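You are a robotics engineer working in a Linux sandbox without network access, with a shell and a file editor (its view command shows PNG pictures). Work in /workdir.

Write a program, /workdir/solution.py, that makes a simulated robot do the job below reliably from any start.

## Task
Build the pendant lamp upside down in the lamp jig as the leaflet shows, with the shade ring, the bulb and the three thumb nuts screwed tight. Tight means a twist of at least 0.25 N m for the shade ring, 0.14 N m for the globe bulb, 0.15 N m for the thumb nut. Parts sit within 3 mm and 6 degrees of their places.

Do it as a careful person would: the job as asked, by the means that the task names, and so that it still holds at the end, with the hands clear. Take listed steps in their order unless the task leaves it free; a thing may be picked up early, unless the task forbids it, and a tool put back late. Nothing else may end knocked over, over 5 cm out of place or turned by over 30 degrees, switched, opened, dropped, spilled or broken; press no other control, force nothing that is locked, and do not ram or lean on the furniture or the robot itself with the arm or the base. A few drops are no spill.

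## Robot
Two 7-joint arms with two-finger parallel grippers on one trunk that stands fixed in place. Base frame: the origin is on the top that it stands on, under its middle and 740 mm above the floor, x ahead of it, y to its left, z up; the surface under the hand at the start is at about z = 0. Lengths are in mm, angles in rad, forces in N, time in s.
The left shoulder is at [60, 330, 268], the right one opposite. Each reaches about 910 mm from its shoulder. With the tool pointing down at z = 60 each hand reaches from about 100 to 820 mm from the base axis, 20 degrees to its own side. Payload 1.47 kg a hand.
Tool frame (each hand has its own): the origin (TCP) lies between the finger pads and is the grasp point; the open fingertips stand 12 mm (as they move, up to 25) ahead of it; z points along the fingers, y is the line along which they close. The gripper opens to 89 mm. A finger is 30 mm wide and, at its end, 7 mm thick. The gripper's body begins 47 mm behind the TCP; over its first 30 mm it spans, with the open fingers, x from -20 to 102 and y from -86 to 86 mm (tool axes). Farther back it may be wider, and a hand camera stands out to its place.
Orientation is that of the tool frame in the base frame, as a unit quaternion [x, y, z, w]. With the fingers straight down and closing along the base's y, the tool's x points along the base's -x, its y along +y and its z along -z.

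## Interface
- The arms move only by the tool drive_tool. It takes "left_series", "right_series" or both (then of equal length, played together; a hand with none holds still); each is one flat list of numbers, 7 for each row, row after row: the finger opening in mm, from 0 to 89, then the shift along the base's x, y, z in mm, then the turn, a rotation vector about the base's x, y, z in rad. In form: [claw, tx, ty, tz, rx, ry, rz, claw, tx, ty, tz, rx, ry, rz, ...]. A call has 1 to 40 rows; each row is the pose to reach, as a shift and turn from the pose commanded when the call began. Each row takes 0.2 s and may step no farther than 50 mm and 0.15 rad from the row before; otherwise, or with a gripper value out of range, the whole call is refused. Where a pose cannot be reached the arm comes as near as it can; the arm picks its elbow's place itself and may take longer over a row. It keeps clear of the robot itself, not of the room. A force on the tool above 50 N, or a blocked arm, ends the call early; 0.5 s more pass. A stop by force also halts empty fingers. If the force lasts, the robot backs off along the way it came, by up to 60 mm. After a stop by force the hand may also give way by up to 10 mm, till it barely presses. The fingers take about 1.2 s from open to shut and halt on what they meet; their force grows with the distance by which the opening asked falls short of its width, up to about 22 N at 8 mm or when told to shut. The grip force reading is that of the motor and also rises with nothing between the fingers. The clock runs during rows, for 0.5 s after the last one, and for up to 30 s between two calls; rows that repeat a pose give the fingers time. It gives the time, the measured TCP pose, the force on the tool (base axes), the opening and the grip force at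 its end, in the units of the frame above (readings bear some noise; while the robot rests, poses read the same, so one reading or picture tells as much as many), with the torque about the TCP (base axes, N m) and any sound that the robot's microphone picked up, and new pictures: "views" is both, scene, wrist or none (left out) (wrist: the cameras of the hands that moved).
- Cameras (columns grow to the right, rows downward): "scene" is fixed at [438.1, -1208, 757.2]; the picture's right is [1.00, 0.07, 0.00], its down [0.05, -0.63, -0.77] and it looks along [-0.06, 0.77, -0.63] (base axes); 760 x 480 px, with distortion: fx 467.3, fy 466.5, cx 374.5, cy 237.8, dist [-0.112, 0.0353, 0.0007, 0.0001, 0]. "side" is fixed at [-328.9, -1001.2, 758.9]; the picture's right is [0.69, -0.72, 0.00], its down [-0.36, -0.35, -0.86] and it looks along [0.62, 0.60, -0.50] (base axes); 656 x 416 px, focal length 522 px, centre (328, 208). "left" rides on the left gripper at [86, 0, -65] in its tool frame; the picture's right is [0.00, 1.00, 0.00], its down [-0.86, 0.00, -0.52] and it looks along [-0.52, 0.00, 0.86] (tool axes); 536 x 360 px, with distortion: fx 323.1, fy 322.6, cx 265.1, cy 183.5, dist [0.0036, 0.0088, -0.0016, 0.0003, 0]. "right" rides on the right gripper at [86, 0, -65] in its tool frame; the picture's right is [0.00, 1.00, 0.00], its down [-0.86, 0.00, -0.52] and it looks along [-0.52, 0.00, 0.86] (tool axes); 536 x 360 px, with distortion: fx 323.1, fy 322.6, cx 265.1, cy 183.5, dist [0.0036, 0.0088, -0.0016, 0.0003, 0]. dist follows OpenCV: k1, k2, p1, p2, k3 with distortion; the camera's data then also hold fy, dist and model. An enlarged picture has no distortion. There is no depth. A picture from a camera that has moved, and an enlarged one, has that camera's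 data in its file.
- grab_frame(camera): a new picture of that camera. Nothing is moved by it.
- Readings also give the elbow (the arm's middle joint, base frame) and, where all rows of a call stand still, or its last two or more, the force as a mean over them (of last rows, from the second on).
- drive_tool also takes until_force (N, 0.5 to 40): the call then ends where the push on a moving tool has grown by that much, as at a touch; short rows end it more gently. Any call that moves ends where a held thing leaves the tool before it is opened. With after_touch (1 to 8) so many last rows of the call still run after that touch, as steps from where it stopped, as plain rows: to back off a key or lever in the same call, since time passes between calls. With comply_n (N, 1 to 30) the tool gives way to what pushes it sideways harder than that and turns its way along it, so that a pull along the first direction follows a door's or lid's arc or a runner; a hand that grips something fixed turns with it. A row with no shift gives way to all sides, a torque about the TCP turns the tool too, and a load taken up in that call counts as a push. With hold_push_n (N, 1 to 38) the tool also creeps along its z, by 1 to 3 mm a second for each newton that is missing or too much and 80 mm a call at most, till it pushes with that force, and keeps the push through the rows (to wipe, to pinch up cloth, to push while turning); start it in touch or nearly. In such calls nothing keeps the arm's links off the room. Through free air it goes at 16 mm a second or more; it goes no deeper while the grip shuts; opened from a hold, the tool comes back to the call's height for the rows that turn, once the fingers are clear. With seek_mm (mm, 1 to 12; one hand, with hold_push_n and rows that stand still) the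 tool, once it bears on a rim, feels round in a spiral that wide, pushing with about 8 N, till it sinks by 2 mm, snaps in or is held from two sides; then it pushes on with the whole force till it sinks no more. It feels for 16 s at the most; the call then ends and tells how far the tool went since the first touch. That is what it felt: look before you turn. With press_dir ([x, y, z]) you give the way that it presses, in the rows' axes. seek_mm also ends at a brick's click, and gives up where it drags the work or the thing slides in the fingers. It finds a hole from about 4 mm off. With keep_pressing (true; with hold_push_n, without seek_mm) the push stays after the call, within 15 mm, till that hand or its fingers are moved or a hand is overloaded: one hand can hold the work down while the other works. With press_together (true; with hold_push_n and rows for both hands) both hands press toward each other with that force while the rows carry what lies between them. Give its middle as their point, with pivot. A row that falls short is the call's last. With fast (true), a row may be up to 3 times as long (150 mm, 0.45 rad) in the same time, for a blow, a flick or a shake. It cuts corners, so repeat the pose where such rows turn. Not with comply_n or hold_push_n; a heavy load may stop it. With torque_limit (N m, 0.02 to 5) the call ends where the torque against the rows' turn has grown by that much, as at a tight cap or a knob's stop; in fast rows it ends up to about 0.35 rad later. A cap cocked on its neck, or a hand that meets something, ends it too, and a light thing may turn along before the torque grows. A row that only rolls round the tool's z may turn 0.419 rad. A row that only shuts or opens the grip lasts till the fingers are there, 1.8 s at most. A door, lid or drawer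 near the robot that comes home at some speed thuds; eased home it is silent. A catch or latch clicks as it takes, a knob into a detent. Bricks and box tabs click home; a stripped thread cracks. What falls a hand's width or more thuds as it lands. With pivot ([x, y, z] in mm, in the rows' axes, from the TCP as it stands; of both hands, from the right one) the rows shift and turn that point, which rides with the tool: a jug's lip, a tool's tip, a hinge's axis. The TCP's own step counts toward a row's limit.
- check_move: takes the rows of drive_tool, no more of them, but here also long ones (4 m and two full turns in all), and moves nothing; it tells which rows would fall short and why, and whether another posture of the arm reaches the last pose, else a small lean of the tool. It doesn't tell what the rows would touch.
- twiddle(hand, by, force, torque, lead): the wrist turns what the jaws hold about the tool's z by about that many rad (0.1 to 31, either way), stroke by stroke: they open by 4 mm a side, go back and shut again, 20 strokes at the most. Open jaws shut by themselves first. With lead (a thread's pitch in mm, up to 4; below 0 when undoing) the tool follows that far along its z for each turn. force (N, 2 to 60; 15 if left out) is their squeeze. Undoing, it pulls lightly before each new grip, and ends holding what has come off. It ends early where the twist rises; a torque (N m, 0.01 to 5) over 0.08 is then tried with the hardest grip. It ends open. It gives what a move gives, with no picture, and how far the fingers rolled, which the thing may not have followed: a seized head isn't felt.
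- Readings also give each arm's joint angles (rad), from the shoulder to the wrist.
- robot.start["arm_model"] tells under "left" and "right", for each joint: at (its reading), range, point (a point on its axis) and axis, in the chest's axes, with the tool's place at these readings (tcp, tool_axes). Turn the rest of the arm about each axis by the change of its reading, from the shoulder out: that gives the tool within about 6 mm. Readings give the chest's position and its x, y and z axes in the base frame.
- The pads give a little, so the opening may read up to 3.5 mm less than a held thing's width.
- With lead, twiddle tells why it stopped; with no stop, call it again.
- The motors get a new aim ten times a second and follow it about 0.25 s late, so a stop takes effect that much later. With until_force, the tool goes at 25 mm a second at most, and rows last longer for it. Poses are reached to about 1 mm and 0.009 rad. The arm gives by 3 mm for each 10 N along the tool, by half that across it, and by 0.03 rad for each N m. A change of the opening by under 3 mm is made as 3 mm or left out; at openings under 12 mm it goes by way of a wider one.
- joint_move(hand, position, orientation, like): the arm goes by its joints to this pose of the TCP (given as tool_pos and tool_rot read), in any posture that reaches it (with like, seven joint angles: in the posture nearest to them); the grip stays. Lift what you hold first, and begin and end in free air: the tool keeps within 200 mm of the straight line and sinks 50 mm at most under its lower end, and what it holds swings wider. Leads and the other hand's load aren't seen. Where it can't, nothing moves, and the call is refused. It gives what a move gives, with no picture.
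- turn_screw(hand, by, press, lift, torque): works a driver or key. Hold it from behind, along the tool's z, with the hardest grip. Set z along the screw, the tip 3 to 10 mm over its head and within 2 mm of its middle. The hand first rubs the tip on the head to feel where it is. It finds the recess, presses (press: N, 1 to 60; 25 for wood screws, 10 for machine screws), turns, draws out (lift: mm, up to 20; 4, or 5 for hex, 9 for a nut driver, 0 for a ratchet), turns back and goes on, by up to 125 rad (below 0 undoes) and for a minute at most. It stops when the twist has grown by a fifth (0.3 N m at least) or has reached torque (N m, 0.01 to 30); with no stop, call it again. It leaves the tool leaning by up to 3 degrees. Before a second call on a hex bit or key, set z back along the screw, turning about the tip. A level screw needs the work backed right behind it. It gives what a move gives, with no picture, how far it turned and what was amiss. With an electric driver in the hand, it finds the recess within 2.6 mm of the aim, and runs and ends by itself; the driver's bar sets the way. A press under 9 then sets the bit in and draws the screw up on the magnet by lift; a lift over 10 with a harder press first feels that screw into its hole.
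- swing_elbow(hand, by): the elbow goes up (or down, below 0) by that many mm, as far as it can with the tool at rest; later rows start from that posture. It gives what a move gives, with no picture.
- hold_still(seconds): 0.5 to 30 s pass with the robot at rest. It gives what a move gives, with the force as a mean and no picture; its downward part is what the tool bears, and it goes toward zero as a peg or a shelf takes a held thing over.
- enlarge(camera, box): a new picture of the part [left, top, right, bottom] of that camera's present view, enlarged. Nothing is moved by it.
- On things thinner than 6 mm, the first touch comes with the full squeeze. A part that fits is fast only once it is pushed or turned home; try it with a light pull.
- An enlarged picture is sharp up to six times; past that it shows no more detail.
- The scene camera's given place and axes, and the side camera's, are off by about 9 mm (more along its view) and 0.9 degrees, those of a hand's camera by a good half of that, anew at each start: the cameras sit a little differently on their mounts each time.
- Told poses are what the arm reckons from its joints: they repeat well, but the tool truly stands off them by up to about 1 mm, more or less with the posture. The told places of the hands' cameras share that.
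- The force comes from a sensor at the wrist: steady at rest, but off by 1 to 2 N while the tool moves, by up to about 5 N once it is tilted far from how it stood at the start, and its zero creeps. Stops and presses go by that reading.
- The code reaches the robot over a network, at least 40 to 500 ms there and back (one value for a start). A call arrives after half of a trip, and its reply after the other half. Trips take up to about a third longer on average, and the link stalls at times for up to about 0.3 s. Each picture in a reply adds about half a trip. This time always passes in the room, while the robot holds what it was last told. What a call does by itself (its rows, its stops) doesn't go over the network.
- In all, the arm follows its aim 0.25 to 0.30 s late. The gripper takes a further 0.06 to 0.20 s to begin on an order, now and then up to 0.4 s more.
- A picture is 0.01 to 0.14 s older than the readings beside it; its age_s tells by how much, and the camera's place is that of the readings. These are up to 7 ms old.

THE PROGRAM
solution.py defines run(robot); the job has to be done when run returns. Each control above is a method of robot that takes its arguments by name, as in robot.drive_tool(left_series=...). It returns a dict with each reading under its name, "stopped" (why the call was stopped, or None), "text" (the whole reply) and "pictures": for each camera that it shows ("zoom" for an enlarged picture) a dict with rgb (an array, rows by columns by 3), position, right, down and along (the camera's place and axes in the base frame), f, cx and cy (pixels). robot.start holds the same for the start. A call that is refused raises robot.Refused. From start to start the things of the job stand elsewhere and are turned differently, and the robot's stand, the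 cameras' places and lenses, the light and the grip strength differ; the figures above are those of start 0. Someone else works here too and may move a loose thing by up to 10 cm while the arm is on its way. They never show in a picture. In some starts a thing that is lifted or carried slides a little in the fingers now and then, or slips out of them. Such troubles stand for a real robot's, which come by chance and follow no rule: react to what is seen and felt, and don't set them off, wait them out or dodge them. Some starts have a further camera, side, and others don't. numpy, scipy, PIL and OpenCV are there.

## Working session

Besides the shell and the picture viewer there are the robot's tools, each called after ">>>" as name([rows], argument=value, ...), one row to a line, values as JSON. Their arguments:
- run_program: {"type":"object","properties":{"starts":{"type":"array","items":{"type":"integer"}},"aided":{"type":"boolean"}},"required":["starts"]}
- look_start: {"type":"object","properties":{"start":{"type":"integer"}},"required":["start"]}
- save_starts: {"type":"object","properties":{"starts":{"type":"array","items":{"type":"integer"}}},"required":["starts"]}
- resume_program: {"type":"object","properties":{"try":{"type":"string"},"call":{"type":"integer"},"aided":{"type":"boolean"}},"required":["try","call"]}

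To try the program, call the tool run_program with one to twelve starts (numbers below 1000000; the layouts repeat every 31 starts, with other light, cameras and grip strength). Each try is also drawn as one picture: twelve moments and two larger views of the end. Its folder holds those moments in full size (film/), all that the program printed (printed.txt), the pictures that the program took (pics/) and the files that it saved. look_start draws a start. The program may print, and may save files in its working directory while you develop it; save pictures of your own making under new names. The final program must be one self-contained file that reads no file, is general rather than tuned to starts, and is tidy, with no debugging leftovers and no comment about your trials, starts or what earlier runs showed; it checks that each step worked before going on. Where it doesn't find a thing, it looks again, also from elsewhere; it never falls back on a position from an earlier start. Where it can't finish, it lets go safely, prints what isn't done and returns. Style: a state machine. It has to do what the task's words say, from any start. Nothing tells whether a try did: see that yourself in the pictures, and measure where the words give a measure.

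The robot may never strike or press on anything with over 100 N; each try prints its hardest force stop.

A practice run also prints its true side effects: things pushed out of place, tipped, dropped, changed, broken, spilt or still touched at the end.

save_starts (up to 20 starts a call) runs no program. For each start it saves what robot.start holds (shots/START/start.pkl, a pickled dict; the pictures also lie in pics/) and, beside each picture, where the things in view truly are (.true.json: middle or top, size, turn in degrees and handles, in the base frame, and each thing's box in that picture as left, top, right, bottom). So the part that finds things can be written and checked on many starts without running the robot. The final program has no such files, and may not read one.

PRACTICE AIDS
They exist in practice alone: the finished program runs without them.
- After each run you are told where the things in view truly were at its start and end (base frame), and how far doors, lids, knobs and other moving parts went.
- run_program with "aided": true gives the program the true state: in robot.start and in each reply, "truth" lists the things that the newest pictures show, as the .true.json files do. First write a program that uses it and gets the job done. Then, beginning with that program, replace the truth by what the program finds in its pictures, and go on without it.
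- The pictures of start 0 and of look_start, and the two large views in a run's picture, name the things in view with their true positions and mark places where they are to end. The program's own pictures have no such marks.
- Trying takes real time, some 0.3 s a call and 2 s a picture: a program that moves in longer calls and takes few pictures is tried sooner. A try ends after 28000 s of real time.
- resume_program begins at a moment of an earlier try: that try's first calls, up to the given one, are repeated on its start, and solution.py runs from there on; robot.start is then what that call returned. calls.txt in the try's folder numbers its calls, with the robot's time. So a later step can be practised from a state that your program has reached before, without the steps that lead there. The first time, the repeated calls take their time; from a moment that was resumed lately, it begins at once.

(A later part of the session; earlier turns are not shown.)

```bash
cd /workdir && cat dev/src/70_scout.py
```

```text
# ---------------------------------------------------------------------------
# Keeping track of things
# ---------------------------------------------------------------------------

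class Scout:
    """Keeps the bench up to date from pictures."""

    def __init__(self, bench, planner):
        self.bench, self.planner = bench, planner

    @property
    def missing(self):
        present = Counter(thing.kind for thing in self.bench.things)
        return list((Counter([*LOOKS, 'nut', 'nut']) - present).elements())

    def discover(self, pictures, low=(60, -800), high=(740, 850)):
        """Adds to the bench those of the missing things that show between these corners."""
        view = PlanView(pictures, low, high)
        for kind in self.missing:
            allowed, jig = self.bench.open_top(view.points), self.bench.one('jig')
            if jig:
                allowed &= (np.abs(view.points[..., 1] - jig.pose.p[1]) < 620) & (view.points[..., 0] < jig.pose.p[0] + 280)
            thing, _ = find(kind, view, allowed, self.bench.things)
            if thing:
                self.bench.add(thing)

    def sight(self, thing, pictures, reach):
        """Finds a loose thing again within that far of where it was; it keeps its turn about its axis if it can."""
        others, old = self.bench.besides(thing), thing.pose
        found = Thing(thing.kind, old)
        quality = fit_resting(found, pictures, others, 2.5)
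        if quality < SURE_FIT:
            half = reach + thing.shape.extent + 20
            view = PlanView(pictures, thing.middle - half, thing.middle + half)
            near = np.linalg.norm((view.points - thing.middle)[..., :2], axis=-1) < reach
            rival, rival_quality = find(thing.kind, view, near & self.bench.open_top(view.points), others)
            if rival_quality > quality:
                found, quality = rival, rival_quality
        if quality > FAIR_FIT:
            kept = swing(old.axis, found.pose.axis) @ old.R
            period = np.pi if thing.kind == 'socket' else LOOKS[thing.kind].period
            spin = wrap(Pose(R=kept.T @ found.pose.R).yaw, period) if period else 0
            thing.pose = Pose(found.pose.p, kept @ turn(Z * spin))
        return quality > FAIR_FIT

    def review(self, pictures, place):
        """Finds anew the loose things round the place, and forgets those that ought to show but do not."""
        for thing in self.planner.loose:
            in_view = max(p.sees(thing.pose(thing.shape.hull) + Z, self.bench.besides(thing)).mean() for p in pictures)
            if flat_distance(thing.middle, place) < 260 and in_view > 0.7 and not self.sight(thing, pictures, 40):
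                self.bench.things.remove(thing)

    def refine(self, thing, pictures, frame, shifts, turns, others):
        """Fits the thing's pose, trying a wider doubt as well; False if it does not show."""
        pose, quality, _ = fit(thing, pictures, Freedom(frame, shifts, turns), others)
        wide = Thing(thing.kind, fit(thing, pictures, Freedom(frame, 4 * np.array(shifts), 4 * np.array(turns)), others)[0])
        far_pose, far_quality, _ = fit(wide, pictures, Freedom(frame, shifts, turns), others)
        if far_quality > quality + 0.05:
            pose, quality = far_pose, far_quality
        if quality > GOOD_FIT:
            thing.pose = pose
        return quality > GOOD_FIT

    def sight_load(self, arm, picture):
        """Measures how the load sits in the grip."""
        thing, tool = arm.load, picture.tool
        thing.pose = tool * arm.grasp
        axis = thing.pose.axis
        across = unit(np.cross(tool.R[:, 1], axis))
        frame = Pose(tool(Z * (tip_reach(arm.gap) - 8)), np.column_stack([across, np.cross(axis, across), axis]))
        if not self.refine(thing, [picture], frame, *PARTS[thing.kind].play, self.bench.besides(thing)):
            raise Trouble(f'the {thing.kind} does not show in the grip')
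        arm.grasp = tool.inverse() * thing.pose

    def sight_seat(self, thing, pictures):
        """Measures by how little that which the thing goes onto stands off its place; the lamp moves with it."""
        self.planner.square_up()
        part = PARTS[thing.kind]
        seen = base = self.bench.one(part.onto)
        others, frame = self.bench.things, base.pose * upright(part.entry * Z)
        if thing.kind == 'nut':
            seen, others = Thing('stud', self.planner.place(thing, 0)), [thing]
        turns = {'jig': (0, 0, 0.02), 'shade': (0.008, 0.008, 0.02), 'stud': (0, 0, 0.025)}.get(seen.kind, (0, 0, 0))
        pose, quality, count = fit(seen, pictures, Freedom(frame, (1.5, 1.5, 0.5), turns), others)
        motion = pose * seen.pose.inverse()
        if quality > GOOD_FIT and count > 40 and np.linalg.norm(motion(frame.p) - frame.p) < 4.5:
            for other in self.planner.mounted or [base]:
                other.pose = motion * other.pose

    def sight_placed(self, thing, pictures):
        """Measures a thing that has been let go on the lamp; False if it does not show there."""
        if thing.kind in ('shade', 'ring', 'bulb'):
            turn_studs(self.bench.one('shade'), pictures[-1])
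        height = self.planner.standing(thing).p[2]
        self.sight_seat(thing, pictures)
        thing.pose = self.planner.place(thing, height, self.planner.standing(thing).yaw)
        lean = 0.06 if thing.kind == 'bulb' else 0.015
        shows = self.refine(thing, pictures, thing.pose, (1, 1, 2.5), (lean, lean, 0.02 * (thing.shape.extent > 100)),
                            self.bench.besides(thing))
        pose = self.planner.standing(thing)
        return shows and np.linalg.norm(pose.p[:2]) < 4.5 and pose.tilt < 8 * lean
```

```bash
cd /workdir && cat dev/src/20_picture.py && cat /tmp/q.py && cat dev/t9.py
```

```text
# ---------------------------------------------------------------------------
# Pictures and the fitting of edges
# ---------------------------------------------------------------------------

PITCH = np.radians(31.15)
NOMINAL_MOUNT = Pose((86.25, 0, -64.6), [[0, -np.cos(PITCH), -np.sin(PITCH)], [1, 0, 0],
                                         [0, -np.sin(PITCH), np.cos(PITCH)]])


def ramp(value, low, high):
    return np.clip((value - low) / (high - low), 0, 1)


class Picture:
    """A picture from a hand's camera, freed of its distortion; the eye tells the mount and the table's tones."""

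    def __init__(self, data, tool_place, opening, eye):
        self.matrix = np.array([[data['f'], 0, data['cx']], [0, data.get('fy', data['f']), data['cy']], [0, 0, 1]], float)
        rgb = np.ascontiguousarray(np.asarray(data['rgb'])[..., :3])
        self.size = np.array(rgb.shape[1::-1])
        maps = cv2.initUndistortRectifyMap(self.matrix, np.array(data.get('dist', np.zeros(5)), float), None, self.matrix,
                                           rgb.shape[1::-1], cv2.CV_32FC1)
        self.rgb = cv2.remap(rgb, *maps, cv2.INTER_CUBIC, borderMode=cv2.BORDER_REPLICATE)
        axes = turn(turn_vector(np.column_stack([data['right'], data['down'], data['along']])))
        self.tool, self.opening, self.eye = Pose(tool_place, axes @ NOMINAL_MOUNT.R.T), opening, eye
        self.fingers = Thing('fingers', self.tool, Shape(*finger_solids(opening)))

    @cached_property
    def camera(self):
        return self.tool * self.eye.mount

    def project(self, points, camera=None):
        camera = camera or self.camera
        v = (np.asarray(points, float) - camera.p) @ camera.R @ self.matrix.T
        return np.clip(v[..., :2] / np.maximum(v[..., 2:], 1e-3), -9999, 9999)

    def contains(self, uv, border=2):
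        return np.all((uv >= border) & (uv <= self.size - 1 - border), -1)

    @cached_property
    def tones(self):
        """Brightness and two colour contrasts, on a logarithmic scale."""
        r, g, b = np.log(cv2.GaussianBlur(self.rgb.astype(np.float32), (0, 0), 0.6) + 14).transpose(2, 0, 1)
        return np.dstack([(r + g + b) / 3, 1.2 * (r - g), 0.6 * (r + g) - 1.2 * b])

    @cached_property
    def colours(self):
        """How far each pixel is of each colour, as against the table top."""
        light, red, yellow = (self.tones - self.eye.table).transpose(2, 0, 1)
        grey, gold = ramp(-red - yellow, 0.12, 0.28), ramp(yellow, 0.14, 0.32) * ramp(-red, -0.35, -0.2)
        return {'white': grey * ramp(light, -0.25, 0.15), 'black': grey * ramp(-light, 0.05, 0.3), 'gold': gold,
                'red': ramp(red, 0.2, 0.45), 'wood': (1 - grey) * (1 - gold) * ramp(light, -0.1, 0.3)}

    def outline(self, points):
        """1 within the outline of the convex body with these corners."""
        corners = cv2.convexHull(np.round(self.project(points) * 8).astype(np.int32))
        return cv2.fillConvexPoly(np.zeros(self.rgb.shape[:2], np.float32), corners, 1, shift=3)

    @cached_property
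    def unhidden(self):
        """1 where the fingers leave the view free."""
        hidden = np.max([self.outline(self.tool(solid.hull)) for solid in self.fingers.shape.solids], 0)
        return cv2.erode(1 - hidden, np.ones((7, 7)))

    def sees(self, points, things):
        """Which points lie in the picture and are hidden neither by these things nor by the fingers."""
        seen = self.contains(self.project(points), 4) & ((points - self.camera.p) @ self.camera.axis > 20)
        rays = unit(self.camera.p - points)
        for thing in [*things, self.fingers]:
            along = ((thing.middle - points) * rays).sum(1)
            half = thing.shape.extent ** 2 - ((thing.middle - points) ** 2).sum(1) + along ** 2
            half = np.sqrt(np.maximum(half, 0))
            t, end = np.maximum(along - half, 0.8), np.minimum(along + half, np.linalg.norm(self.camera.p - points, axis=1))
            slack = 1.0 if thing is self.fingers else -0.3
            for _ in range(60):
                live = np.flatnonzero(seen & (t < end))
                if not len(live):
                    break
                free = thing.distance(points[live] + t[live, None] * rays[live], True) - slack
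                seen[live[free < 0]] = False
                t[live] += np.maximum(free, 1.0)
        return seen


def sample(image, uv):
    uv = np.asarray(uv, np.float32)
    return cv2.remap(image, uv[..., 0], uv[..., 1], cv2.INTER_LINEAR, borderMode=cv2.BORDER_REPLICATE)


class Freedom:
    """The ways in which a pose is in doubt: spreads of shifts (mm) and turns (rad) in the axes of a frame."""

    def __init__(self, frame, shifts, turns=(0, 0, 0)):
        spreads = np.array([*shifts, *turns], float)
        self.pivot = frame.p
        self.twists = (np.kron(np.eye(2), frame.R.T) * spreads[:, None])[spreads > 0]

    def moved(self, pose, amounts):
        twist = amounts @ self.twists
        return pose.turned(turn(twist[3:]), self.pivot).shifted(twist[:3])


STEP = 0.5


def edge_evidence(picture, thing, poses, others, reach):
    """For each visible edge point of the thing at poses[0]: how much the picture looks like an edge at offsets
    across it, and by how many pixels each of the further poses moves it."""
    local, tangents = thing.shape.edges(poses[0].inverse()(picture.camera.p))
    seen = picture.sees(poses[0](local), [Thing(thing.kind, poses[0], thing.shape), *others])
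    offsets = np.arange(-reach - 1, reach + 1.1, STEP)
    if not seen.any():
        return np.zeros((0, len(offsets) - 4)), np.zeros((0, len(poses) - 1))
    local, tangents = local[seen], tangents[seen]
    uv = picture.project(poses[0](local))
    along = unit(picture.project(poses[0](local + 0.1 * tangents)) - uv)
    across = along[:, ::-1] * (1, -1)
    lines = uv[:, None] + offsets[:, None] * across[:, None]
    tones = sum(sample(picture.tones, lines + k * along[:, None]) for k in (-1.2, 0, 1.2)) / 3
    slope = np.linalg.norm(tones[:, 3:-1] - tones[:, 1:-3], axis=-1)
    evidence = slope / (ndimage.maximum_filter1d(slope, 9, axis=1) + 0.06)
    moves = [((picture.project(pose(local)) - uv) * across).sum(1) for pose in poses[1:]]
    return evidence ** 2, np.column_stack(moves)


def fit(thing, pictures, freedom, others=()):
    """The pose within the freedom at which the thing's edges show best, how well they do, and how many were seen."""
    count = len(freedom.twists)
    amounts, spread = np.zeros(count), np.eye(count)
    random = np.random.default_rng(0)
    others = [other for other in others if other is not thing]
    for reach in (40, 8, 4):
        poses = [freedom.moved(thing.pose, amounts + 0.02 * way) for way in np.vstack([np.zeros(count), np.eye(count)])]
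        evidence, moves = (np.vstack(part) for part in zip(*(edge_evidence(p, thing, poses, others, reach) for p in pictures)))
        if len(evidence) < 12:
            return thing.pose, 0.0, len(evidence)
        moves, rows, centre = moves / 0.02, np.arange(len(evidence)), amounts
        mean_square = moves.T @ moves / len(moves)
        for width in {40: (16, 9, 5, 3), 8: (2.5, 1.4, 0.8), 4: (0.6, 0.3, 0.15)}[reach]:
            spread = np.linalg.cholesky(np.linalg.inv(mean_square / width ** 2 + np.eye(count) * max(0.5, 2 / width)))
            widest = np.sqrt(np.diag(spread.T @ mean_square @ spread)).max()
            smooth = ndimage.gaussian_filter1d(evidence, max(0.3, 0.1 * widest * min(count, 4) ** 0.5) / STEP, axis=1)
            smooth /= np.sqrt(np.maximum(smooth.max(1, keepdims=True), 0.3))
            tries = amounts + np.vstack([np.zeros(count), random.standard_normal((250 * count, count)) @ spread.T])
            index = np.clip(((tries - centre) @ moves.T + reach) / STEP, 0, evidence.shape[1] - 1.001)
            low = index.astype(int)
            scores = (smooth[rows, low] * (1 + low - index) + smooth[rows, low + 1] * (index - low)).mean(1)
            scores -= 0.5 * (tries ** 2).sum(1) / (1.5 * len(rows) + 60)
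            amounts = tries[np.argsort(-scores)[:1 if width > 1 else 6]].mean(0)
    index = np.round(((amounts - centre) @ moves.T + reach) / STEP).astype(int).clip(0, evidence.shape[1] - 1)
    return freedom.moved(thing.pose, amounts), float(ndimage.maximum_filter1d(evidence, 3, axis=1)[rows, index].mean()), len(rows)
exec(open('/workdir/dev/dl.py').read())
s=int(sys.argv[1]); P=survey(s); T=truth(s); b=Bench(); b.shoulders=[np.array([60,330,268.]),np.array([60,-330,268.])]; sc=Scout(b,None)
_f=fit_resting
def fit_resting(t,p,o,*a):
    t0=time.time(); m=t.middle; q=_f(t,p,o,*a); print('  ',t.kind,m.round(),round(np.degrees(t.pose.tilt)),round(q,2),round(time.time()-t0,1)); return q
_c=PlanView.candidates
def cand(s,k,a):
    t0=time.time(); r=_c(s,k,a); print(k,round(time.time()-t0,1),[round(float(x[0]),2) for x in r[:8]]); return r
PlanView.candidates=cand
sc.discover(P); print([(x['name'],x['centre']) for x in T if x['name']=='lamp socket'])
exec(open('/workdir/dev/dl.py').read())
for s in [int(a) for a in sys.argv[1:]] or SURV:
    P=survey(s); t0=time.time(); T=truth(s); b=Bench(); b.shoulders=[np.array([60,330,268.]),np.array([60,-330,268.])]; sc=Scout(b,None); sc.discover(P); out=[]
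    for t in b.things:
        tt=[x for x in T if NAMES.get(x['name'])==t.kind]
        if t.kind=='jig': out.append(f'jig {t.pose.p.round(1)} {np.degrees(t.pose.yaw):.1f}')
        if not tt: continue
        if t.kind in('leaflet','guard'): x=true_thing(tt[0]); e=x.pose.p-t.pose.p; e=abs(e[0]) if t.kind=='leaflet' else np.hypot(*e[:2])
        else: e=min(flat_distance(x['centre'],t.pose((0,0,t.shape.hull[:,2].max()/2))) for x in tt)
        if e>2 or t.kind in('socket','leaflet'): out.append(f'{t.kind} {e:.1f}'+(f" tilt {np.degrees(t.pose.tilt):.0f}/{tt[0]['tilt']} y{wrap(np.degrees(t.pose.yaw)-tt[0]['yaw'],180):.0f}" if t.kind=='socket' else ''))
    print(s,f'{time.time()-t0:.0f}s',sc.missing,' | '.join(out),flush=True)
```

```bash
cd /workdir && cat dev/src/90_job.py
```

```text
# ---------------------------------------------------------------------------
# The job
# ---------------------------------------------------------------------------

class State(Enum):
    SURVEY = auto()         # look over the whole bench
    SEARCH = auto()         # look from further places for what is missing
    PLAN = auto()           # choose the next errand
    APPROACH = auto()       # hover by the thing and see where it is now
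    GRIP = auto()
    SET_ASIDE = auto()
    ALIGN = auto()          # hover over the lamp and measure load and seat
    INSERT = auto()
    CHECK = auto()          # see how the part sits on the lamp
    SCREW = auto()
    RECOVER = auto()
    FINISH = auto()
    DONE = auto()


SURVEY_HEIGHT = 330.0
MOST_TROUBLES, MOST_ERRANDS, MOST_TWIDDLES = 30, 90, 14


class Job:
    def __init__(self, robot):
        link, self.bench = Link(robot), Bench()
        self.left, self.right = self.arms = [Arm(link, side, self.bench) for side in ('left', 'right')]
        self.left.other, self.right.other = self.right, self.left
        self.bench.left_bound = max(self.bench.left_bound, self.left.pose.p[1] + 140)
        self.planner = Planner(self.bench, self.arms)
        self.scout = Scout(self.bench, self.planner)
        self.errand = self.goal = self.first_grasp = self.placed = self.failed = None
        self.stations, self.troubles, self.errands = [], Counter(), 0
        self.twiddles = self.tight = 0

    def run(self):
        state = State.SURVEY
        while state is not State.DONE:
            try:
                state = getattr(self, state.name.lower())()
            except Trouble as trouble:
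                print(f'{state.name}: {trouble}')
                self.troubles[self.errand and self.errand.thing] += 1
                if state is not State.RECOVER:
                    self.failed = state
                state = State.RECOVER if sum(self.troubles.values()) < MOST_TROUBLES else State.FINISH

    # -- finding things

    def survey(self):
        pictures = []
        for arm, y in ((self.right, -560), (self.left, 330), (self.right, -250)):
            pictures += arm.look_around((360, y, SURVEY_HEIGHT))
        self.right.park()
        pictures += self.left.look_around((360, 60, SURVEY_HEIGHT))
        for arm in self.arms:
            arm.eye.calibrate([picture for picture in pictures if picture.eye is arm.eye])
        self.scout.discover(pictures)
        return self.begin_search() if self.scout.missing else State.PLAN

    def begin_search(self, first=None):
        """Lays out the places to look from, the nearest to the first one first."""
        jig = self.bench.one('jig')
        middle = jig.pose.p[1] if jig else 0
        self.stations = [np.array([x, middle + y, 0]) for x in (280, 470) for y in (0, 220, -220, 440, -440)]
        if first is not None:
            first = np.array([np.clip(first[0], 260, 500), first[1], 0])
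            self.stations = [first, *sorted(self.stations, key=lambda place: flat_distance(place, first))]
        return State.SEARCH

    def lose(self, thing):
        print(f'Looking for the {thing.kind}.')
        self.bench.things.remove(thing)
        self.placed = None
        return self.begin_search(thing.middle)

    def arm_over(self, place):
        """The arm that best gets above the place, if any does."""
        costs = {arm: min([cost for yaw in YAWS[::4] for cost, _ in arm.postures(tool_down(place, yaw))], default=np.inf)
                 + arm.parked for arm in self.arms}
        arm = min(costs, key=costs.get)
        return arm if costs[arm] < np.inf else None

    def search(self):
        if not self.stations:
            return State.PLAN
        place = self.stations.pop(0) + SURVEY_HEIGHT * Z
        arm = self.arm_over(place)
        if arm:
            arm.other.park()
            pictures = arm.look_around(place)
            self.scout.review(pictures, place)
            self.scout.discover(pictures, np.maximum(place - 380, (60, -2000, 0)), place + 380)
        return State.SEARCH if not arm or {'jig', *PARTS} & set(self.scout.missing) else State.PLAN

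    # -- fetching

    def plan(self):
        done = len(self.planner.mounted)
        self.errands += 1
        if done == len(ORDER) or self.errands > MOST_ERRANDS:
            return State.FINISH
        if 'jig' in self.scout.missing or [thing.kind for thing in self.planner.loose[:1]] != [ORDER[done]]:
            return State.FINISH
        self.errand = self.planner.next_errand()
        return State.APPROACH if self.errand else State.FINISH

    def approach(self):
        arm, thing, opening, approach, spot = self.errand
        arm.other.park()
        arm.set_opening(opening)
        if not arm.travel(approach):
            arm.barred.append(approach.goal)
            return State.PLAN
        expected, pictures = thing.pose, [arm.look()]
        if thing is not self.placed and not self.scout.sight(thing, pictures, 150):
            return self.lose(thing)
        seen = thing.pose
        if thing.kind == 'socket':
            seen = Pose(seen.p, swing(expected.axis, seen.axis) @ expected.R)
        self.goal = seen * expected.inverse() * approach.goal
        moved = np.linalg.norm(self.goal.p - approach.goal.p) > 12 or angle_between(self.goal.axis, approach.goal.axis) > 0.15
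        if moved or arm.hand_room(self.goal, approach.hover, (PARTS[thing.kind].width, opening), [thing]) < -0.5:
            return State.PLAN
        if not spot and not next(self.planner.mountings(arm, thing, self.goal.inverse() * thing.pose), None):
            return State.PLAN
        return State.GRIP

    def grip(self):
        arm, thing, opening, approach, spot = self.errand
        width, goal = PARTS[thing.kind].width, self.goal
        arm.expect(arm.drive(goal.shifted(-(HOVER - 10) * goal.axis)))
        if arm.feel(goal, goal.axis, 4.0) > 2.5:
            arm.barred.append(approach.goal)
            raise Trouble(f'the fingers do not get to the {thing.kind}')
        arm.set_opening(width - 9 if width > 20 else 0)
        if abs(arm.gap + 1 - width) > 3.5:
            raise Trouble(f'the fingers have missed the {thing.kind}')
        if thing.kind != 'shade':
            off_middle = arm.pose.inverse()(thing.pose(PARTS[thing.kind].pads[0] * Z))[1]
            thing.pose = thing.pose.shifted(-off_middle * arm.pose.R[:, 1])
        arm.take(thing)
        self.first_grasp, self.placed = arm.grasp, None
        arm.expect(arm.shift(40 * Z, step=12, rest=2))
        self.expect_load()
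        return State.SET_ASIDE if spot else State.ALIGN

    def expect_load(self):
        if not self.errand.arm.holds():
            raise Trouble(f'the {self.errand.thing.kind} has left the grip')

    def set_aside(self):
        """Lays the load down just as it was taken up; if it has tipped in the grip, the table rights it."""
        arm, thing, _, _, spot = self.errand
        planner, grasp = self.planner, self.first_grasp
        poses = [spot] * bool(spot) + [pose for place in planner.free_spots(thing) for pose in planner.restings(thing, grasp, place)]
        goal = arm.go(way for pose in poses for way in islice(planner.layings(arm, thing, grasp, pose), 2)).goal
        self.expect_load()
        arm.expect(arm.drive(goal.shifted(30 * Z)))
        if arm.feel(goal.shifted(-7 * Z), -Z, 1.5) > 11 + 3 * self.troubles[thing]:
            self.errand = self.errand._replace(spot=None)
            arm.barred.append(goal)
            raise Trouble(f'the {thing.kind} does not get down to the table')
        planner.moves[thing] += 1
        thing.pose = goal.shifted(-3 * Z) * grasp
        arm.let_go(PARTS[thing.kind].width + 12)
        return State.PLAN if self.scout.sight(thing, [arm.look()], 100) else self.lose(thing)

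    # -- mounting

    def height(self, thing):
        """How high the thing's underside stands on the lamp, toward the side where it is highest."""
        pose = self.planner.standing(thing)
        return pose.p[2] + 0.75 * PARTS[thing.kind].mouth * pose.tilt

    def aim(self, height, aside=(0, 0, 0), twist=0.0):
        """The tool's pose that holds the load square over its seat, with the underside at this height."""
        arm, thing = self.errand[:2]
        ways, yaw = PARTS[thing.kind].ways, self.planner.standing(thing).yaw
        if ways:
            yaw += twist - wrap(yaw, 2 * np.pi / ways)
        return self.planner.place(thing, height, yaw).shifted(aside) * arm.grasp.inverse()

    def measure_load(self):
        """Takes a picture, which it gives, and sees in it how the load sits in the grip."""
        arm, thing = self.errand[:2]
        self.expect_load()
        picture = arm.look()
        self.scout.sight_load(arm, picture)
        if angle_between(self.first_grasp.axis, arm.grasp.axis) > 0.16 or np.linalg.norm(self.first_grasp.p - arm.grasp.p) > 14:
            raise Trouble(f'the {thing.kind} has slid in the grip')
        return picture

    def align(self):
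        arm, thing = self.errand[:2]
        pictures = []
        if thing.kind == 'socket':
            turn_tab(thing, [self.measure_load()], [])
            arm.take(thing)
        arm.go(self.planner.mountings(arm, thing, arm.grasp))
        for _ in range(2):
            if pictures:
                arm.expect(arm.drive(self.aim(PARTS[thing.kind].entry + 22), step=20))
            pictures.append(self.measure_load())
            if thing.kind != 'shade':
                self.scout.sight_seat(thing, pictures)
        return State.INSERT

    def nudges(self):
        """Shifts and twists to try, wider after each trouble; the camera is least sure along its line of sight."""
        arm, thing = self.errand[:2]
        part, size = PARTS[thing.kind], (2.2 if thing.kind == 'shade' else 1.2) * (1 + 0.7 * (self.troubles[thing] % 3))
        twists = [sign * size / part.mouth for sign in (0, 1, -1)] if part.ways else [0]
        return [(0 * Z, twist) for twist in twists] + [(size * heading(arm.pose.yaw + k * np.pi / 3), 0) for k in (0, 3, 1, 4, 2, 5)]

    def lower(self, height, enough, nudge):
        """Lowers the load toward this height; tells whether it has got far enough."""
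        arm, thing = self.errand[:2]
        arm.feel(self.aim(height, *nudge), -Z, 0.7 if thing.kind == 'shade' or self.height(thing) - height < 15 else 1.5)
        self.measure_load()
        return self.height(thing) < enough

    def insert(self):
        arm, thing = self.errand[:2]
        part, nudges = PARTS[thing.kind], self.nudges()
        enough = (part.entry + part.stop) / 2 if part.thread else part.stop + 3.5
        while nudges:
            nudge = nudges.pop(0)
            arm.settle(self.aim(part.entry + 4, *nudge))
            if self.lower(part.entry - 4, part.entry - 1.8, nudge) and self.lower(part.stop - 3, enough, nudge):
                self.placed, self.twiddles, self.tight = thing, 0, 0
                arm.let_go(44 if thing.kind == 'shade' else part.width + 10)
                return State.CHECK
            if self.planner.standing(thing).tilt > 0.05:
                nudges.sort(key=lambda other: other[0] @ thing.pose.axis)
            self.lift_off()
        raise Trouble(f'the {thing.kind} does not go on')

    def lift_off(self):
        """Draws the load straight up till it is clear of the lamp."""
        arm, thing = self.errand[:2]
        arm.expect(arm.shift(max(PARTS[thing.kind].entry + 4 - self.planner.standing(thing).p[2], 1) * Z, step=6))

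    def square_on(self, thing, yaw):
        """The tool's pose for turning a part that stands on its thread."""
        return self.planner.place(thing, self.height(thing), yaw) * axial_grasp(PARTS[thing.kind], 0)

    def look_down_on(self, top, afresh):
        """A picture from above this point; if asked for afresh, from another side than the last."""
        arm, place = self.errand.arm, top + Z * (HOVER + 10)
        if afresh or angle_between(arm.pose.axis, -Z) > 0.1 or flat_distance(arm.pose.p, top) > 12:
            last, arm = arm.pose.R[:, 0], self.arm_over(place) or arm
            self.errand = self.errand._replace(arm=arm)
            arm.other.park()
            goals = [tool_down(place, yaw) for yaw in YAWS]
            arm.go(arm.approaches([(3 * afresh * abs(goal.R[:, 0] @ last + 0.5), goal) for goal in goals]))
        return arm.look()

    def check(self):
        thing, pictures = self.errand.thing, []
        part, top = PARTS[thing.kind], thing.pose(thing.shape.hull[:, 2].max() * Z)
        for _ in range(3):
            pictures.append(self.look_down_on(top, bool(pictures)))
            if self.scout.sight_placed(thing, pictures):
                break
        else:
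            return self.lose(thing)
        seated = self.height(thing) < part.seat + 3
        if part.thread and not (seated and self.tight >= 2):
            return State.SCREW if self.twiddles < MOST_TWIDDLES else State.FINISH
        if not seated:
            print(f'The {thing.kind} stands too high.')
            return State.PLAN
        self.planner.mounted.append(thing)
        self.placed = None
        return State.PLAN

    def screw(self):
        arm, thing = self.errand[:2]
        part, self.twiddles = PARTS[thing.kind], self.twiddles + 1
        goal = self.square_on(thing, (arm.pose.inverse() * self.square_on(thing, 0)).yaw)
        lean = (thing.pose(part.pads[0] * Z) - goal.p) * (X + Y)
        arm.set_opening(part.width + 12 + 2 * np.linalg.norm(lean))
        if np.linalg.norm(lean) > 3:
            goals = [self.square_on(thing, yaw) for yaw in YAWS]
            goal = arm.go(arm.approaches([(abs(lean @ goal.R[:, 0]), goal) for goal in goals], back=HOVER)).goal
        arm.expect(arm.drive(goal.shifted(-50 * goal.axis)))
        if arm.feel(goal, goal.axis, 4.0) > 2.5:
            raise Trouble(f'the fingers do not get round the {thing.kind}')
        arm.settle(goal)
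        thread, top = part.thread, arm.pose.p[2]
        if self.tight >= 2:
            arm.act('twiddle', hand=arm.side, by=-4, force=thread.squeeze, lead=-thread.lead)
            self.tight = 0
        stopped = arm.act('twiddle', hand=arm.side, by=31, force=thread.squeeze, torque=thread.torque, lead=thread.lead)
        self.tight = self.tight + 1 if stopped and 'torque asked for' in stopped else 0
        thing.pose = self.planner.place(thing, max(self.height(thing) - top + arm.pose.p[2], part.seat))
        arm.let_go(part.width + 12)
        return State.CHECK

    # -- trouble and the end

    def recover(self):
        """Backs off, and takes up the work where that is safe."""
        if self.failed in (State.SURVEY, State.SEARCH, State.PLAN):
            return self.failed
        arm, thing, opening, _, _ = self.errand
        if arm.holds():
            if self.failed is State.INSERT:
                self.lift_off()
            arm.shift(20 * Z, step=10)
            return State.ALIGN if self.failed is State.INSERT and self.troubles[thing] % 3 else State.SET_ASIDE
        dropped = arm.load is not None
        arm.let_go(max(opening, arm.gap))
        if self.placed:
            return State.CHECK
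        return self.lose(thing) if dropped else self.begin_search(thing.middle)

    def finish(self):
        for arm in self.arms:
            with suppress(Trouble):
                if arm.holds():
                    self.set_aside()
            with suppress(Trouble):
                if arm.holds():
                    arm.feel(arm.pose.shifted(-arm.pose.p[2] * Z), -Z, 3.0)
                    arm.let_go(arm.gap + 14)
        for arm in sorted(self.arms, key=lambda arm: arm.parked):
            with suppress(Trouble):
                arm.park()
        undone = ORDER[len(self.planner.mounted):]
        print(f'Not done: {", ".join(undone)}.' if undone else 'The lamp is built.')
        return State.DONE


def run(robot):
    Job(robot).run()
```

```bash
cd /workdir && cat dev/src/60_plans.py dev/src/15_shapes.py dev/src/45_bench.py
```

```text
# ---------------------------------------------------------------------------
# The parts: how each is held and where it goes
# ---------------------------------------------------------------------------

class Thread(NamedTuple):
    lead: float
    torque: float
    squeeze: float


class Part(NamedTuple):
    """Heights are those of the underside, in the frame of the thing that the part goes onto."""
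    onto: str
    width: float            # across the grip
    pads: tuple             # heights on its own axis at which the pads may lie
    past: float             # how far the fingertips reach past there
    slants: tuple           # degrees between the tool and its axis, for putting it on
    entry: float            # where it first meets the lamp
    stop: float             # how far down it goes without turning
    seat: float             # where it ends
    thread: Thread = None
    ways: int = 0           # in how many directions it fits, if not in all
    mouth: float = 19.0     # how far from its axis it meets the lamp
    play: tuple = ((1, 0.5, 2), (0.01, 0.03, 0))        # how it may sit off in the grip: shifts and turns


PARTS = {
    'socket': Part('jig', 38, (72, 84, 58), 12, (42, 34, 52), JIG_TOP, 15, 15, ways=2, mouth=16,
                   play=((1.5, 0.5, 2), (0.01, 0.04, 0.06))),
    'sleeve': Part('socket', 54, (22,), 10, (0,), SOCKET_TOP, 36, 36),
    'collar': Part('socket', 58, (7,), 5, (0,), SOCKET_TOP, 68, 68),
    'shade': Part('socket', 17, (), 0, (), SOCKET_TOP, 80, 80, play=((2, 2, 2), (0.04, 0.04, 0.03))),
    'washer': Part('socket', 56, (2,), 2, (0,), SOCKET_TOP, 83, 83),
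    'ring': Part('socket', 56, (8,), 5, (0,), SOCKET_TOP, 95, 87, Thread(3.0, 0.38, 20)),
    'bulb': Part('socket', 46, (GLOBE,), 11, (21, 27), SOCKET_TOP, 94, 80, Thread(3.0, 0.21, 15), mouth=0,
                 play=((1.5, 0.5, 1.5), (0.04, 0.06, 0))),
    'guard': Part('shade', 24, (62,), 6, (0,), STUD_TOP, SHADE_RIM, SHADE_RIM, ways=3, mouth=STUD_CIRCLE,
                  play=((1.5, 1.5, 1), (0.03, 0.03, 0.03))),
    'nut': Part('shade', 22, (9,), 6, (0,), STUD_TOP, 90.5, 83, Thread(1.25, 0.22, 15), mouth=3),
}
ORDER = [*PARTS, 'nut', 'nut']
LIFT = 55.0
LEANS = ((0, 0, 0), (1.5, 0, -7), (2, 15, 8), (2.5, 15, -4), (3.5, 30, 8))      # cost, slant, mm aside
ROLLS = ((0, 0), (0.3, 0), (-0.3, 0), (0.55, 6), (-0.55, 6))                    # rad about a lying part, mm less deep


class Grasp(NamedTuple):
    cost: float
    tool: Pose
    opening: float


def axial_grasp(part, azimuth, slant=0.0, camera_side=1, height=None, aside=0.0):
    """The tool in a part's frame: closing across its axis, the hand leaning out toward the azimuth.
    The axis passes that far aside of the pads' middle; on a low part, their corners stay off the table."""
    out = heading(azimuth)
    z, lower = -out * np.sin(slant) - Z * np.cos(slant), out * np.cos(slant) - Z * np.sin(slant)
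    past = (part.past - (15.5 - aside) * np.sin(slant)) / np.cos(slant) if part.pads[0] < 30 else part.past
    place = (height or part.pads[0]) * Z + (past - tip_reach(part.width)) * z - aside * lower
    return Pose(place, np.column_stack([camera_side * lower, np.cross(z, camera_side * lower), z]))


def rim_grasp(azimuth, camera_side):
    """The shade's rim between the fingers, with one fingertip bearing under the bowl."""
    out, slant = heading(azimuth), np.radians(42.5)
    z, x = -out * np.sin(slant) - Z * np.cos(slant), camera_side * np.cross(Z, out)
    return Pose(STUD_CIRCLE * out + (SHADE_RIM - 1.5) * Z + 13 * z, np.column_stack([x, np.cross(z, x), z]))


def grasps(thing, mounting):
    """The ways to take a thing as it lies: those from which it can be put on, or all that will carry it."""
    part, pose = PARTS[thing.kind], thing.pose
    if thing.kind == 'shade':
        return [Grasp(2 * abs(off), pose * rim_grasp(a + np.pi / 3 + off, side), 44)
                for a in around(3) for off in (0, 0.25, -0.25, 0.5, -0.5) for side in (1, -1)]
    slants, tools = list(np.radians(part.slants)), []
    if pose.tilt > 0.4:
        upward = np.arctan2(pose.R[2, 1], pose.R[2, 0])
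        slants = slants if mounting else [pose.tilt, pose.tilt - 0.35, pose.tilt + 0.35, *slants]
        for (k, slant), (j, height), (roll, less), side in product(enumerate(slants), enumerate(part.pads), ROLLS, (1, -1)):
            if not mounting or side > 0 and not less:
                tool = axial_grasp(part, upward + roll, slant, side, height)
                tools.append((0.6 * (k + j) + 4 * abs(roll), tool.shifted(-less * tool.axis)))
    elif slants[0]:
        tools = [(0.6 * k, axial_grasp(part, azimuth, slant)) for (k, slant), azimuth in product(enumerate(slants), YAWS)]
    else:
        square = thing.kind in ('washer', 'guard') or mounting and part.thread
        for (cost, degrees, aside), azimuth, side in product(LEANS[:1] if square else LEANS, YAWS, (1, -1)):
            if cost or side > 0:
                tools.append((cost, axial_grasp(part, azimuth, np.radians(degrees), side, aside=aside)))
    return [Grasp(cost + more, pose * tool, part.width + extra) for cost, tool in tools for extra, more in ((18, 0), (8, 2))]


class Errand(NamedTuple):
    """One arm takes one thing to the lamp or, if a spot is given, there."""
    arm: Arm
    thing: Thing
    opening: float
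    approach: Approach
    spot: Pose = None


class Planner:
    """Chooses what to fetch next, with which arm and how."""

    def __init__(self, bench, arms):
        self.bench, self.arms = bench, arms
        self.mounted, self.moves = [], Counter()

    @property
    def loose(self):
        """The parts that are still to go on, in the leaflet's order."""
        return [thing for kind in PARTS for thing in self.bench.all(kind) if thing not in self.mounted]

    def stud(self, nut):
        """The stud of a nut that is on, or else the next free one."""
        nuts = [thing for thing in self.mounted if thing.kind == 'nut'] + [nut]
        return STUDS[nuts.index(nut)]

    def place(self, thing, height, yaw=0.0):
        """The thing's pose on the lamp with its underside at this height."""
        aside = self.stud(thing) if thing.kind == 'nut' else 0
        return self.bench.one(PARTS[thing.kind].onto).pose * upright(aside + height * Z, yaw)

    def standing(self, thing):
        """The thing's pose, reckoned from the foot of the axis that it belongs on."""
        return self.place(thing, 0).inverse() * thing.pose

    def square_up(self):
        """Takes the parts on the lamp to sit just where the jig puts them, each turned as it is."""
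        for thing in self.mounted:
            thing.pose = self.place(thing, PARTS[thing.kind].seat, self.standing(thing).yaw)

    def lamp_with(self, count):
        """The poses that the next so many parts will have on the lamp."""
        poses = {}
        for thing in self.loose[:count]:
            with imagining(poses):
                poses[thing] = self.place(thing, PARTS[thing.kind].seat)
        return poses

    def puttings(self, arm, thing, grasp, poses, up):
        """Approaches that bring the thing, held by this grasp, to one of the poses."""
        width = PARTS[thing.kind].width
        goals = [(0, (pose * grasp.inverse()).shifted(3 * Z)) for pose in poses]
        return arm.approaches(goals, up=up - 3, openings=(width, width + 12), ignore=[thing])

    def mountings(self, arm, thing, grasp):
        part = PARTS[thing.kind]
        poses = [self.place(thing, part.stop, yaw) for yaw in around(part.ways or len(YAWS))]
        return self.puttings(arm, thing, grasp, poses, part.entry - part.stop + LIFT)

    def takings(self, arm, thing, choices):
        """Yields (approach, opening) for those of the grasps that the arm can make, best first."""
        width = PARTS[thing.kind].width
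        for opening in sorted({grasp.opening for grasp in choices}, reverse=True):
            goals = [(grasp.cost, grasp.tool) for grasp in choices if grasp.opening == opening]
            for approach in arm.approaches(goals, back=HOVER, openings=(width, opening), ignore=[thing]):
                yield approach, opening

    def effort(self, thing):
        """How awkward it is to pick the thing up at all."""
        takings = [next(self.takings(arm, thing, grasps(thing, False)), None) for arm in self.arms]
        return min([taking[0].cost for taking in takings if taking], default=np.inf)

    def to_mount(self, thing, arms=None):
        """The best errand that takes the thing straight to the lamp, or None."""
        errands = []
        for arm in arms or self.arms:
            for approach, opening in islice(self.takings(arm, thing, grasps(thing, True)), 30 if thing.kind == 'socket' else 8):
                mounting = next(self.mountings(arm, thing, approach.goal.inverse() * thing.pose), None)
                if mounting:
                    errands.append((approach.cost + mounting.cost + 0.5 * arm.parked, Errand(arm, thing, opening, approach)))
                    if mounting.cost < 1.5:
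                        break
        return min(errands, key=lambda pair: pair[0])[1] if errands else None

    def free_spots(self, thing):
        """Bare places on the top that the finished lamp leaves open, the nearest roomy ones first."""
        across = [other.middle[1] for other in self.bench.things]
        spots = np.array([(x, y, 8) for x in np.arange(180, 560, 20) for y in np.arange(min(across), max(across), 20)])
        room = np.min([self.bench.distance(spots + z * Z, [thing]) for z in (0, 70)], 0) - thing.shape.extent
        from_lamp = np.linalg.norm((spots - self.bench.one('jig').pose.p)[:, :2], axis=1)
        way = np.linalg.norm(spots - thing.middle, axis=1)
        good = (room > 25) & (from_lamp > 215) & self.bench.open_top(spots)
        good &= np.min([column_distance(spots, shoulder) for shoulder in self.bench.shoulders], 0) > 140
        chosen = []
        for k in np.argsort(way + 6 * np.maximum(0, 55 - room)):
            if good[k] and all(flat_distance(spots[k], other) > 55 for other in chosen):
                chosen.append(spots[k] * (X + Y))
        return chosen[:24]

    def restings(self, thing, grasp, spot):
        """Poses in which the thing may be laid on the spot; long things lie, pointing away from the robot first."""
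        if thing.kind not in LYING:
            return [upright(spot, thing.pose.yaw)]
        hand = -grasp.inverse().axis
        lying = resting(thing.kind, LYING[thing.kind]) * upright((0, 0, 0), np.pi - np.arctan2(hand[1], hand[0]))
        return [upright(spot, np.pi + yaw) * lying for yaw in (0, 0.8, -0.8, 1.6, -1.6)]

    def to_set_aside(self, thing, arms=None):
        """An errand that takes the thing to where it can be mounted from when its turn comes, or None."""
        if self.moves[thing] >= 4:
            return None
        takings = [(arm, *taking) for arm in arms or self.arms for taking in islice(self.takings(arm, thing, grasps(thing, False)), 1)]
        takings.sort(key=lambda taking: taking[1].cost + 0.5 * taking[0].parked)
        lamp = self.lamp_with(min(self.loose.index(thing), len(self.loose) - len(self.bench.all('nut'))))
        for spot, (arm, approach, opening) in product(self.free_spots(thing), takings):
            grasp = approach.goal.inverse() * thing.pose
            for pose in self.restings(thing, grasp, spot):
                if next(self.layings(arm, thing, grasp, pose), None):
                    with imagining({**lamp, thing: pose}):
                        errand = self.to_mount(thing)
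                    if errand and errand.approach.cost < 3:
                        return Errand(arm, thing, opening, approach, pose)
        return None

    def layings(self, arm, thing, grasp, pose):
        poses = [pose] if pose.tilt > 0.4 else [pose * upright((0, 0, 0), yaw) for yaw in YAWS]
        return self.puttings(arm, thing, grasp, poses, LIFT)

    def to_free(self, thing):
        """An errand that sets the thing aside or, failing that, a neighbour that hems it in."""
        neighbours = [other for other in self.loose if flat_distance(other.middle, thing.middle) < 130]
        neighbours.sort(key=lambda other: flat_distance(other.middle, thing.middle))
        return next(filter(None, (self.to_set_aside(other) for other in neighbours)), None)

    def next_errand(self):
        """First clears away what the next part would cover, then fetches that part."""
        thing, *later = self.loose
        for other in later if thing.kind in ('socket', 'sleeve', 'collar', 'shade', 'guard') else ():
            if flat_distance(other.middle, self.bench.one('jig').middle) < 300:
                with imagining(self.lamp_with(1)):
                    afterwards = self.effort(other)
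                covered = afterwards > 4 and afterwards >= self.effort(other) + 1
                errand = covered and (self.to_free if afterwards == np.inf else self.to_set_aside)(other)
                if errand:
                    return errand
        return self.to_mount(thing) or self.to_free(thing)


# ---------------------------------------------------------------------------
# The things on the bench; each frame sits on the axis, at the underside
# ---------------------------------------------------------------------------

def tube(inner, outer, height, bevel=0.8, foot=0.9, at=(0, 0, 0)):
    """Its outer wall begins at the height of the foot."""
    outside = [(outer, foot), (outer, height - bevel)]
    rims = outside + [(outer - bevel, height), (inner + bevel, height), (inner, height - bevel), (inner, min(foot, 2))]
    return Lathe([(inner + bevel, 0), (outer - foot, 0)] + rims, rims, [outside] * (height > 8), at)


JIG_TOP, TAB, SOCKET_TOP = 45.0, 30.0, 102.0
SHADE_RIM, STUD_CIRCLE, STUD_TOP = 80.0, 109.0, 94.0
GLOBE, GLOBE_RADIUS = 60.0, 24.0
KNOB_FOOT, KNOB_TOP = 52.0, 69.0
STUDS = STUD_CIRCLE * heading(around(3))
LEAFLET_FACE = Pose(R=turn(Y * np.radians(35)))

BOWL = [(41 + 58.5 * np.sin(a), 80 - 80 * np.cos(a)) for a in np.linspace(0, 1.533, 16)]
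NECK = [(4, 0), (10, 3.5), (13, 6.7), (13, 22), (13.3, 23), (14.1, 28), (15.8, 35), (18.8, 43), (21, 48)]
ARCH = np.linspace(0.14, np.pi / 2, 22)[:, None]

SHAPES = {
    'jig': Shape(Slab((-45, -40, 0), (45, 40, JIG_TOP), 'top'), Slab((-60, -11, 0), (60, 11, 6)),
                 Slab((-13.8, -3.7, 20), (13.8, 3.7, JIG_TOP), 'top', solid=False)),
    'block': Shape(Slab((-75, -35, 0), (75, 35, 38), 'top')),
    'rest': Shape(Slab((-37.5, -37.5, 0), (37.5, 37.5, 3), 'top'),
                  *(Slab((12 * side, -37.5, 0), (20 * side, 37.5, 15), 'top') for side in (1, -1))),
    'leaflet': Shape(Slab((0, -210, 0), (120, 210, 322), pose=LEAFLET_FACE),
                     *(Wire(LEAFLET_FACE(np.linspace(a, b, 40)), 0) for a, b in (
                         ((0, -210, 2), (0, 210, 2)), ((0, -210, 2), (0, -210, 200)), ((0, 210, 2), (0, 210, 200)))),
                     margin=6),
    'socket': Shape(Lathe([(0, TAB), (23.6, TAB), (24.8, 31), (24.8, 34.7), (23.6, 36), (19.1, 36), (19.1, 99.7), (17.5, SOCKET_TOP),
                           (13.9, SOCKET_TOP), (13.9, 79.5), (0, 79.5)],
                          [(19, 99.6), (13.9, SOCKET_TOP), (13.9, 79.5), (5.1, 79.5), (24.8, 34.7), (24.8, 31), (19.1, 36), (23.6, TAB)],
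                          [[(19.1, 37), (19.1, 81)], [(18.9, 84), (18.9, 99)]]),
                    Plate([(-13.05, TAB), (-13.05, 3.5), (-9.6, 0), (9.6, 0), (13.05, 3.5), (13.05, TAB)], 5.8, (13.4, 7.1))),
    'sleeve': Shape(tube(19.45, 27.05, 32, 0.6)),
    'collar': Shape(tube(19.5, 29, 12)),
    'washer': Shape(tube(19.4, 27.9, 3.6, 0.1, 1.8)),
    'ring': Shape(tube(19.3, 28.4, 14)),
    'nut': Shape(tube(3, 11.25, 16, foot=5.5)),
    'bulb': Shape(Ball((0, 0, GLOBE), GLOBE_RADIUS),
                  Lathe([(0, 0)] + NECK + [(0, 48)], [(13, 6.7), (13.3, 22.8)], [NECK])),
    'shade': Shape(Lathe([(19.7, 0)] + BOWL + [(120, 77), (120, 80), (98, 80)] + [(r - 1.5, z + 2 - z / 40) for r, z in BOWL[::-1]]
                         + [(19.7, 2)], [(98, 80), (120, 80), (19.7, 2)], [BOWL]),
                   *(Lathe([(0, 80), (3, 80), (3, 93), (2, STUD_TOP), (0, STUD_TOP)], [(2.8, 93.3)], [[(3, 81), (3, 93)]], at)
                     for at in STUDS)),
    'stud': Shape(Lathe([(0, 80), (11, 80), (11, 83), (3, 83), (3, 93), (2, STUD_TOP), (0, STUD_TOP)],
                        [(11, 82.5), (2.8, 93.3), (2, STUD_TOP)], [[(3, 84), (3, 93)]])),
    'guard': Shape(Lathe([(0, 46), (60, 36), (92, 0), (100, 0), (90, 26), (62, 44), (0, 55)], opaque=False),
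                   Lathe([(0, KNOB_FOOT), (12, KNOB_FOOT), (12, 68), (11, KNOB_TOP), (0, KNOB_TOP)],
                         [(12, 68), (11, KNOB_TOP)], [[(12, 55), (12, 68)]]),
                   Wire(97 * heading(np.linspace(0, 2 * np.pi, 91)) + 1.5 * Z, 2.0),
                   *(Wire(97 * np.sin(ARCH) * heading(a + np.pi / 6) + (1.5 + 52 * np.cos(ARCH)) * Z, 1.5) for a in around(6)),
                   *(tube(3.7, 11, 3, 0.7, 0.7, at) for at in STUDS)),
}


# ---------------------------------------------------------------------------
# The bench, as far as it is known
# ---------------------------------------------------------------------------

def mast_distance(points):
    foot = np.hypot(np.maximum(np.hypot(points[..., 0], points[..., 1]) - 65, 0), np.maximum(points[..., 2] - 140, 0))
    return np.minimum(foot, np.hypot(points[..., 0] + 20, points[..., 1]) - 35)


def column_distance(points, shoulder):
    return np.hypot(np.hypot(points[..., 0] - shoulder[0], points[..., 1] - shoulder[1]),
                    np.maximum(points[..., 2] - shoulder[2], 0)) - np.where(points[..., 2] > 140, 122, 70)


class Bench:
    """The things that have been seen, and bounds within which the room is known to be free."""

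    def __init__(self):
        self.things, self.shoulders = [], []
        self.left_bound, self.front_bound = 520.0, 650.0

    def all(self, kind):
        return [thing for thing in self.things if thing.kind == kind]

    def one(self, kind):
        return next(iter(self.all(kind)), None)

    def besides(self, *things):
        return [thing for thing in self.things if thing not in things]

    def add(self, thing):
        self.things.append(thing)
        self.left_bound = max(self.left_bound, thing.middle[1] + 190)
        if thing.kind == 'leaflet':
            self.front_bound = thing.pose.p[0] + 200

    def distance(self, points, ignore=(), most=130.0):
        """Distance to the nearest thing, up to this much."""
        flat = points.reshape(-1, 3)
        distance, low, high = np.full(len(flat), most), flat.min(0), flat.max(0)
        for thing in self.besides(*ignore):
            middle, reach = thing.middle, thing.shape.extent + most
            if np.linalg.norm(middle - np.clip(middle, low, high)) < reach:
                near = np.flatnonzero((flat - middle) ** 2 @ np.ones(3) < reach ** 2)
                distance[near] = np.minimum(distance[near], thing.distance(flat[near]))
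        return distance.reshape(points.shape[:-1])

    def wall_distance(self, points):
        return np.minimum(self.left_bound - points[..., 1], self.front_bound - points[..., 0])

    def open_top(self, points):
        """Which points of the table top are taken neither by the robot nor by the leaflet."""
        free = np.min([mast_distance(points), *(column_distance(points, shoulder) for shoulder in self.shoulders)], 0) > 10
        for leaflet in self.all('leaflet'):
            ahead, aside, _ = np.moveaxis(leaflet.pose.inverse()(points), -1, 0)
            free &= ahead < np.where(np.abs(aside) < 215, 30, 150)
        return free


@contextmanager
def imagining(poses):
    """Lets things have other poses for a while."""
    real = {thing: thing.pose for thing in poses}
    try:
        for thing, pose in poses.items():
            thing.pose = pose
        yield
    finally:
        for thing, pose in real.items():
            thing.pose = pose
```

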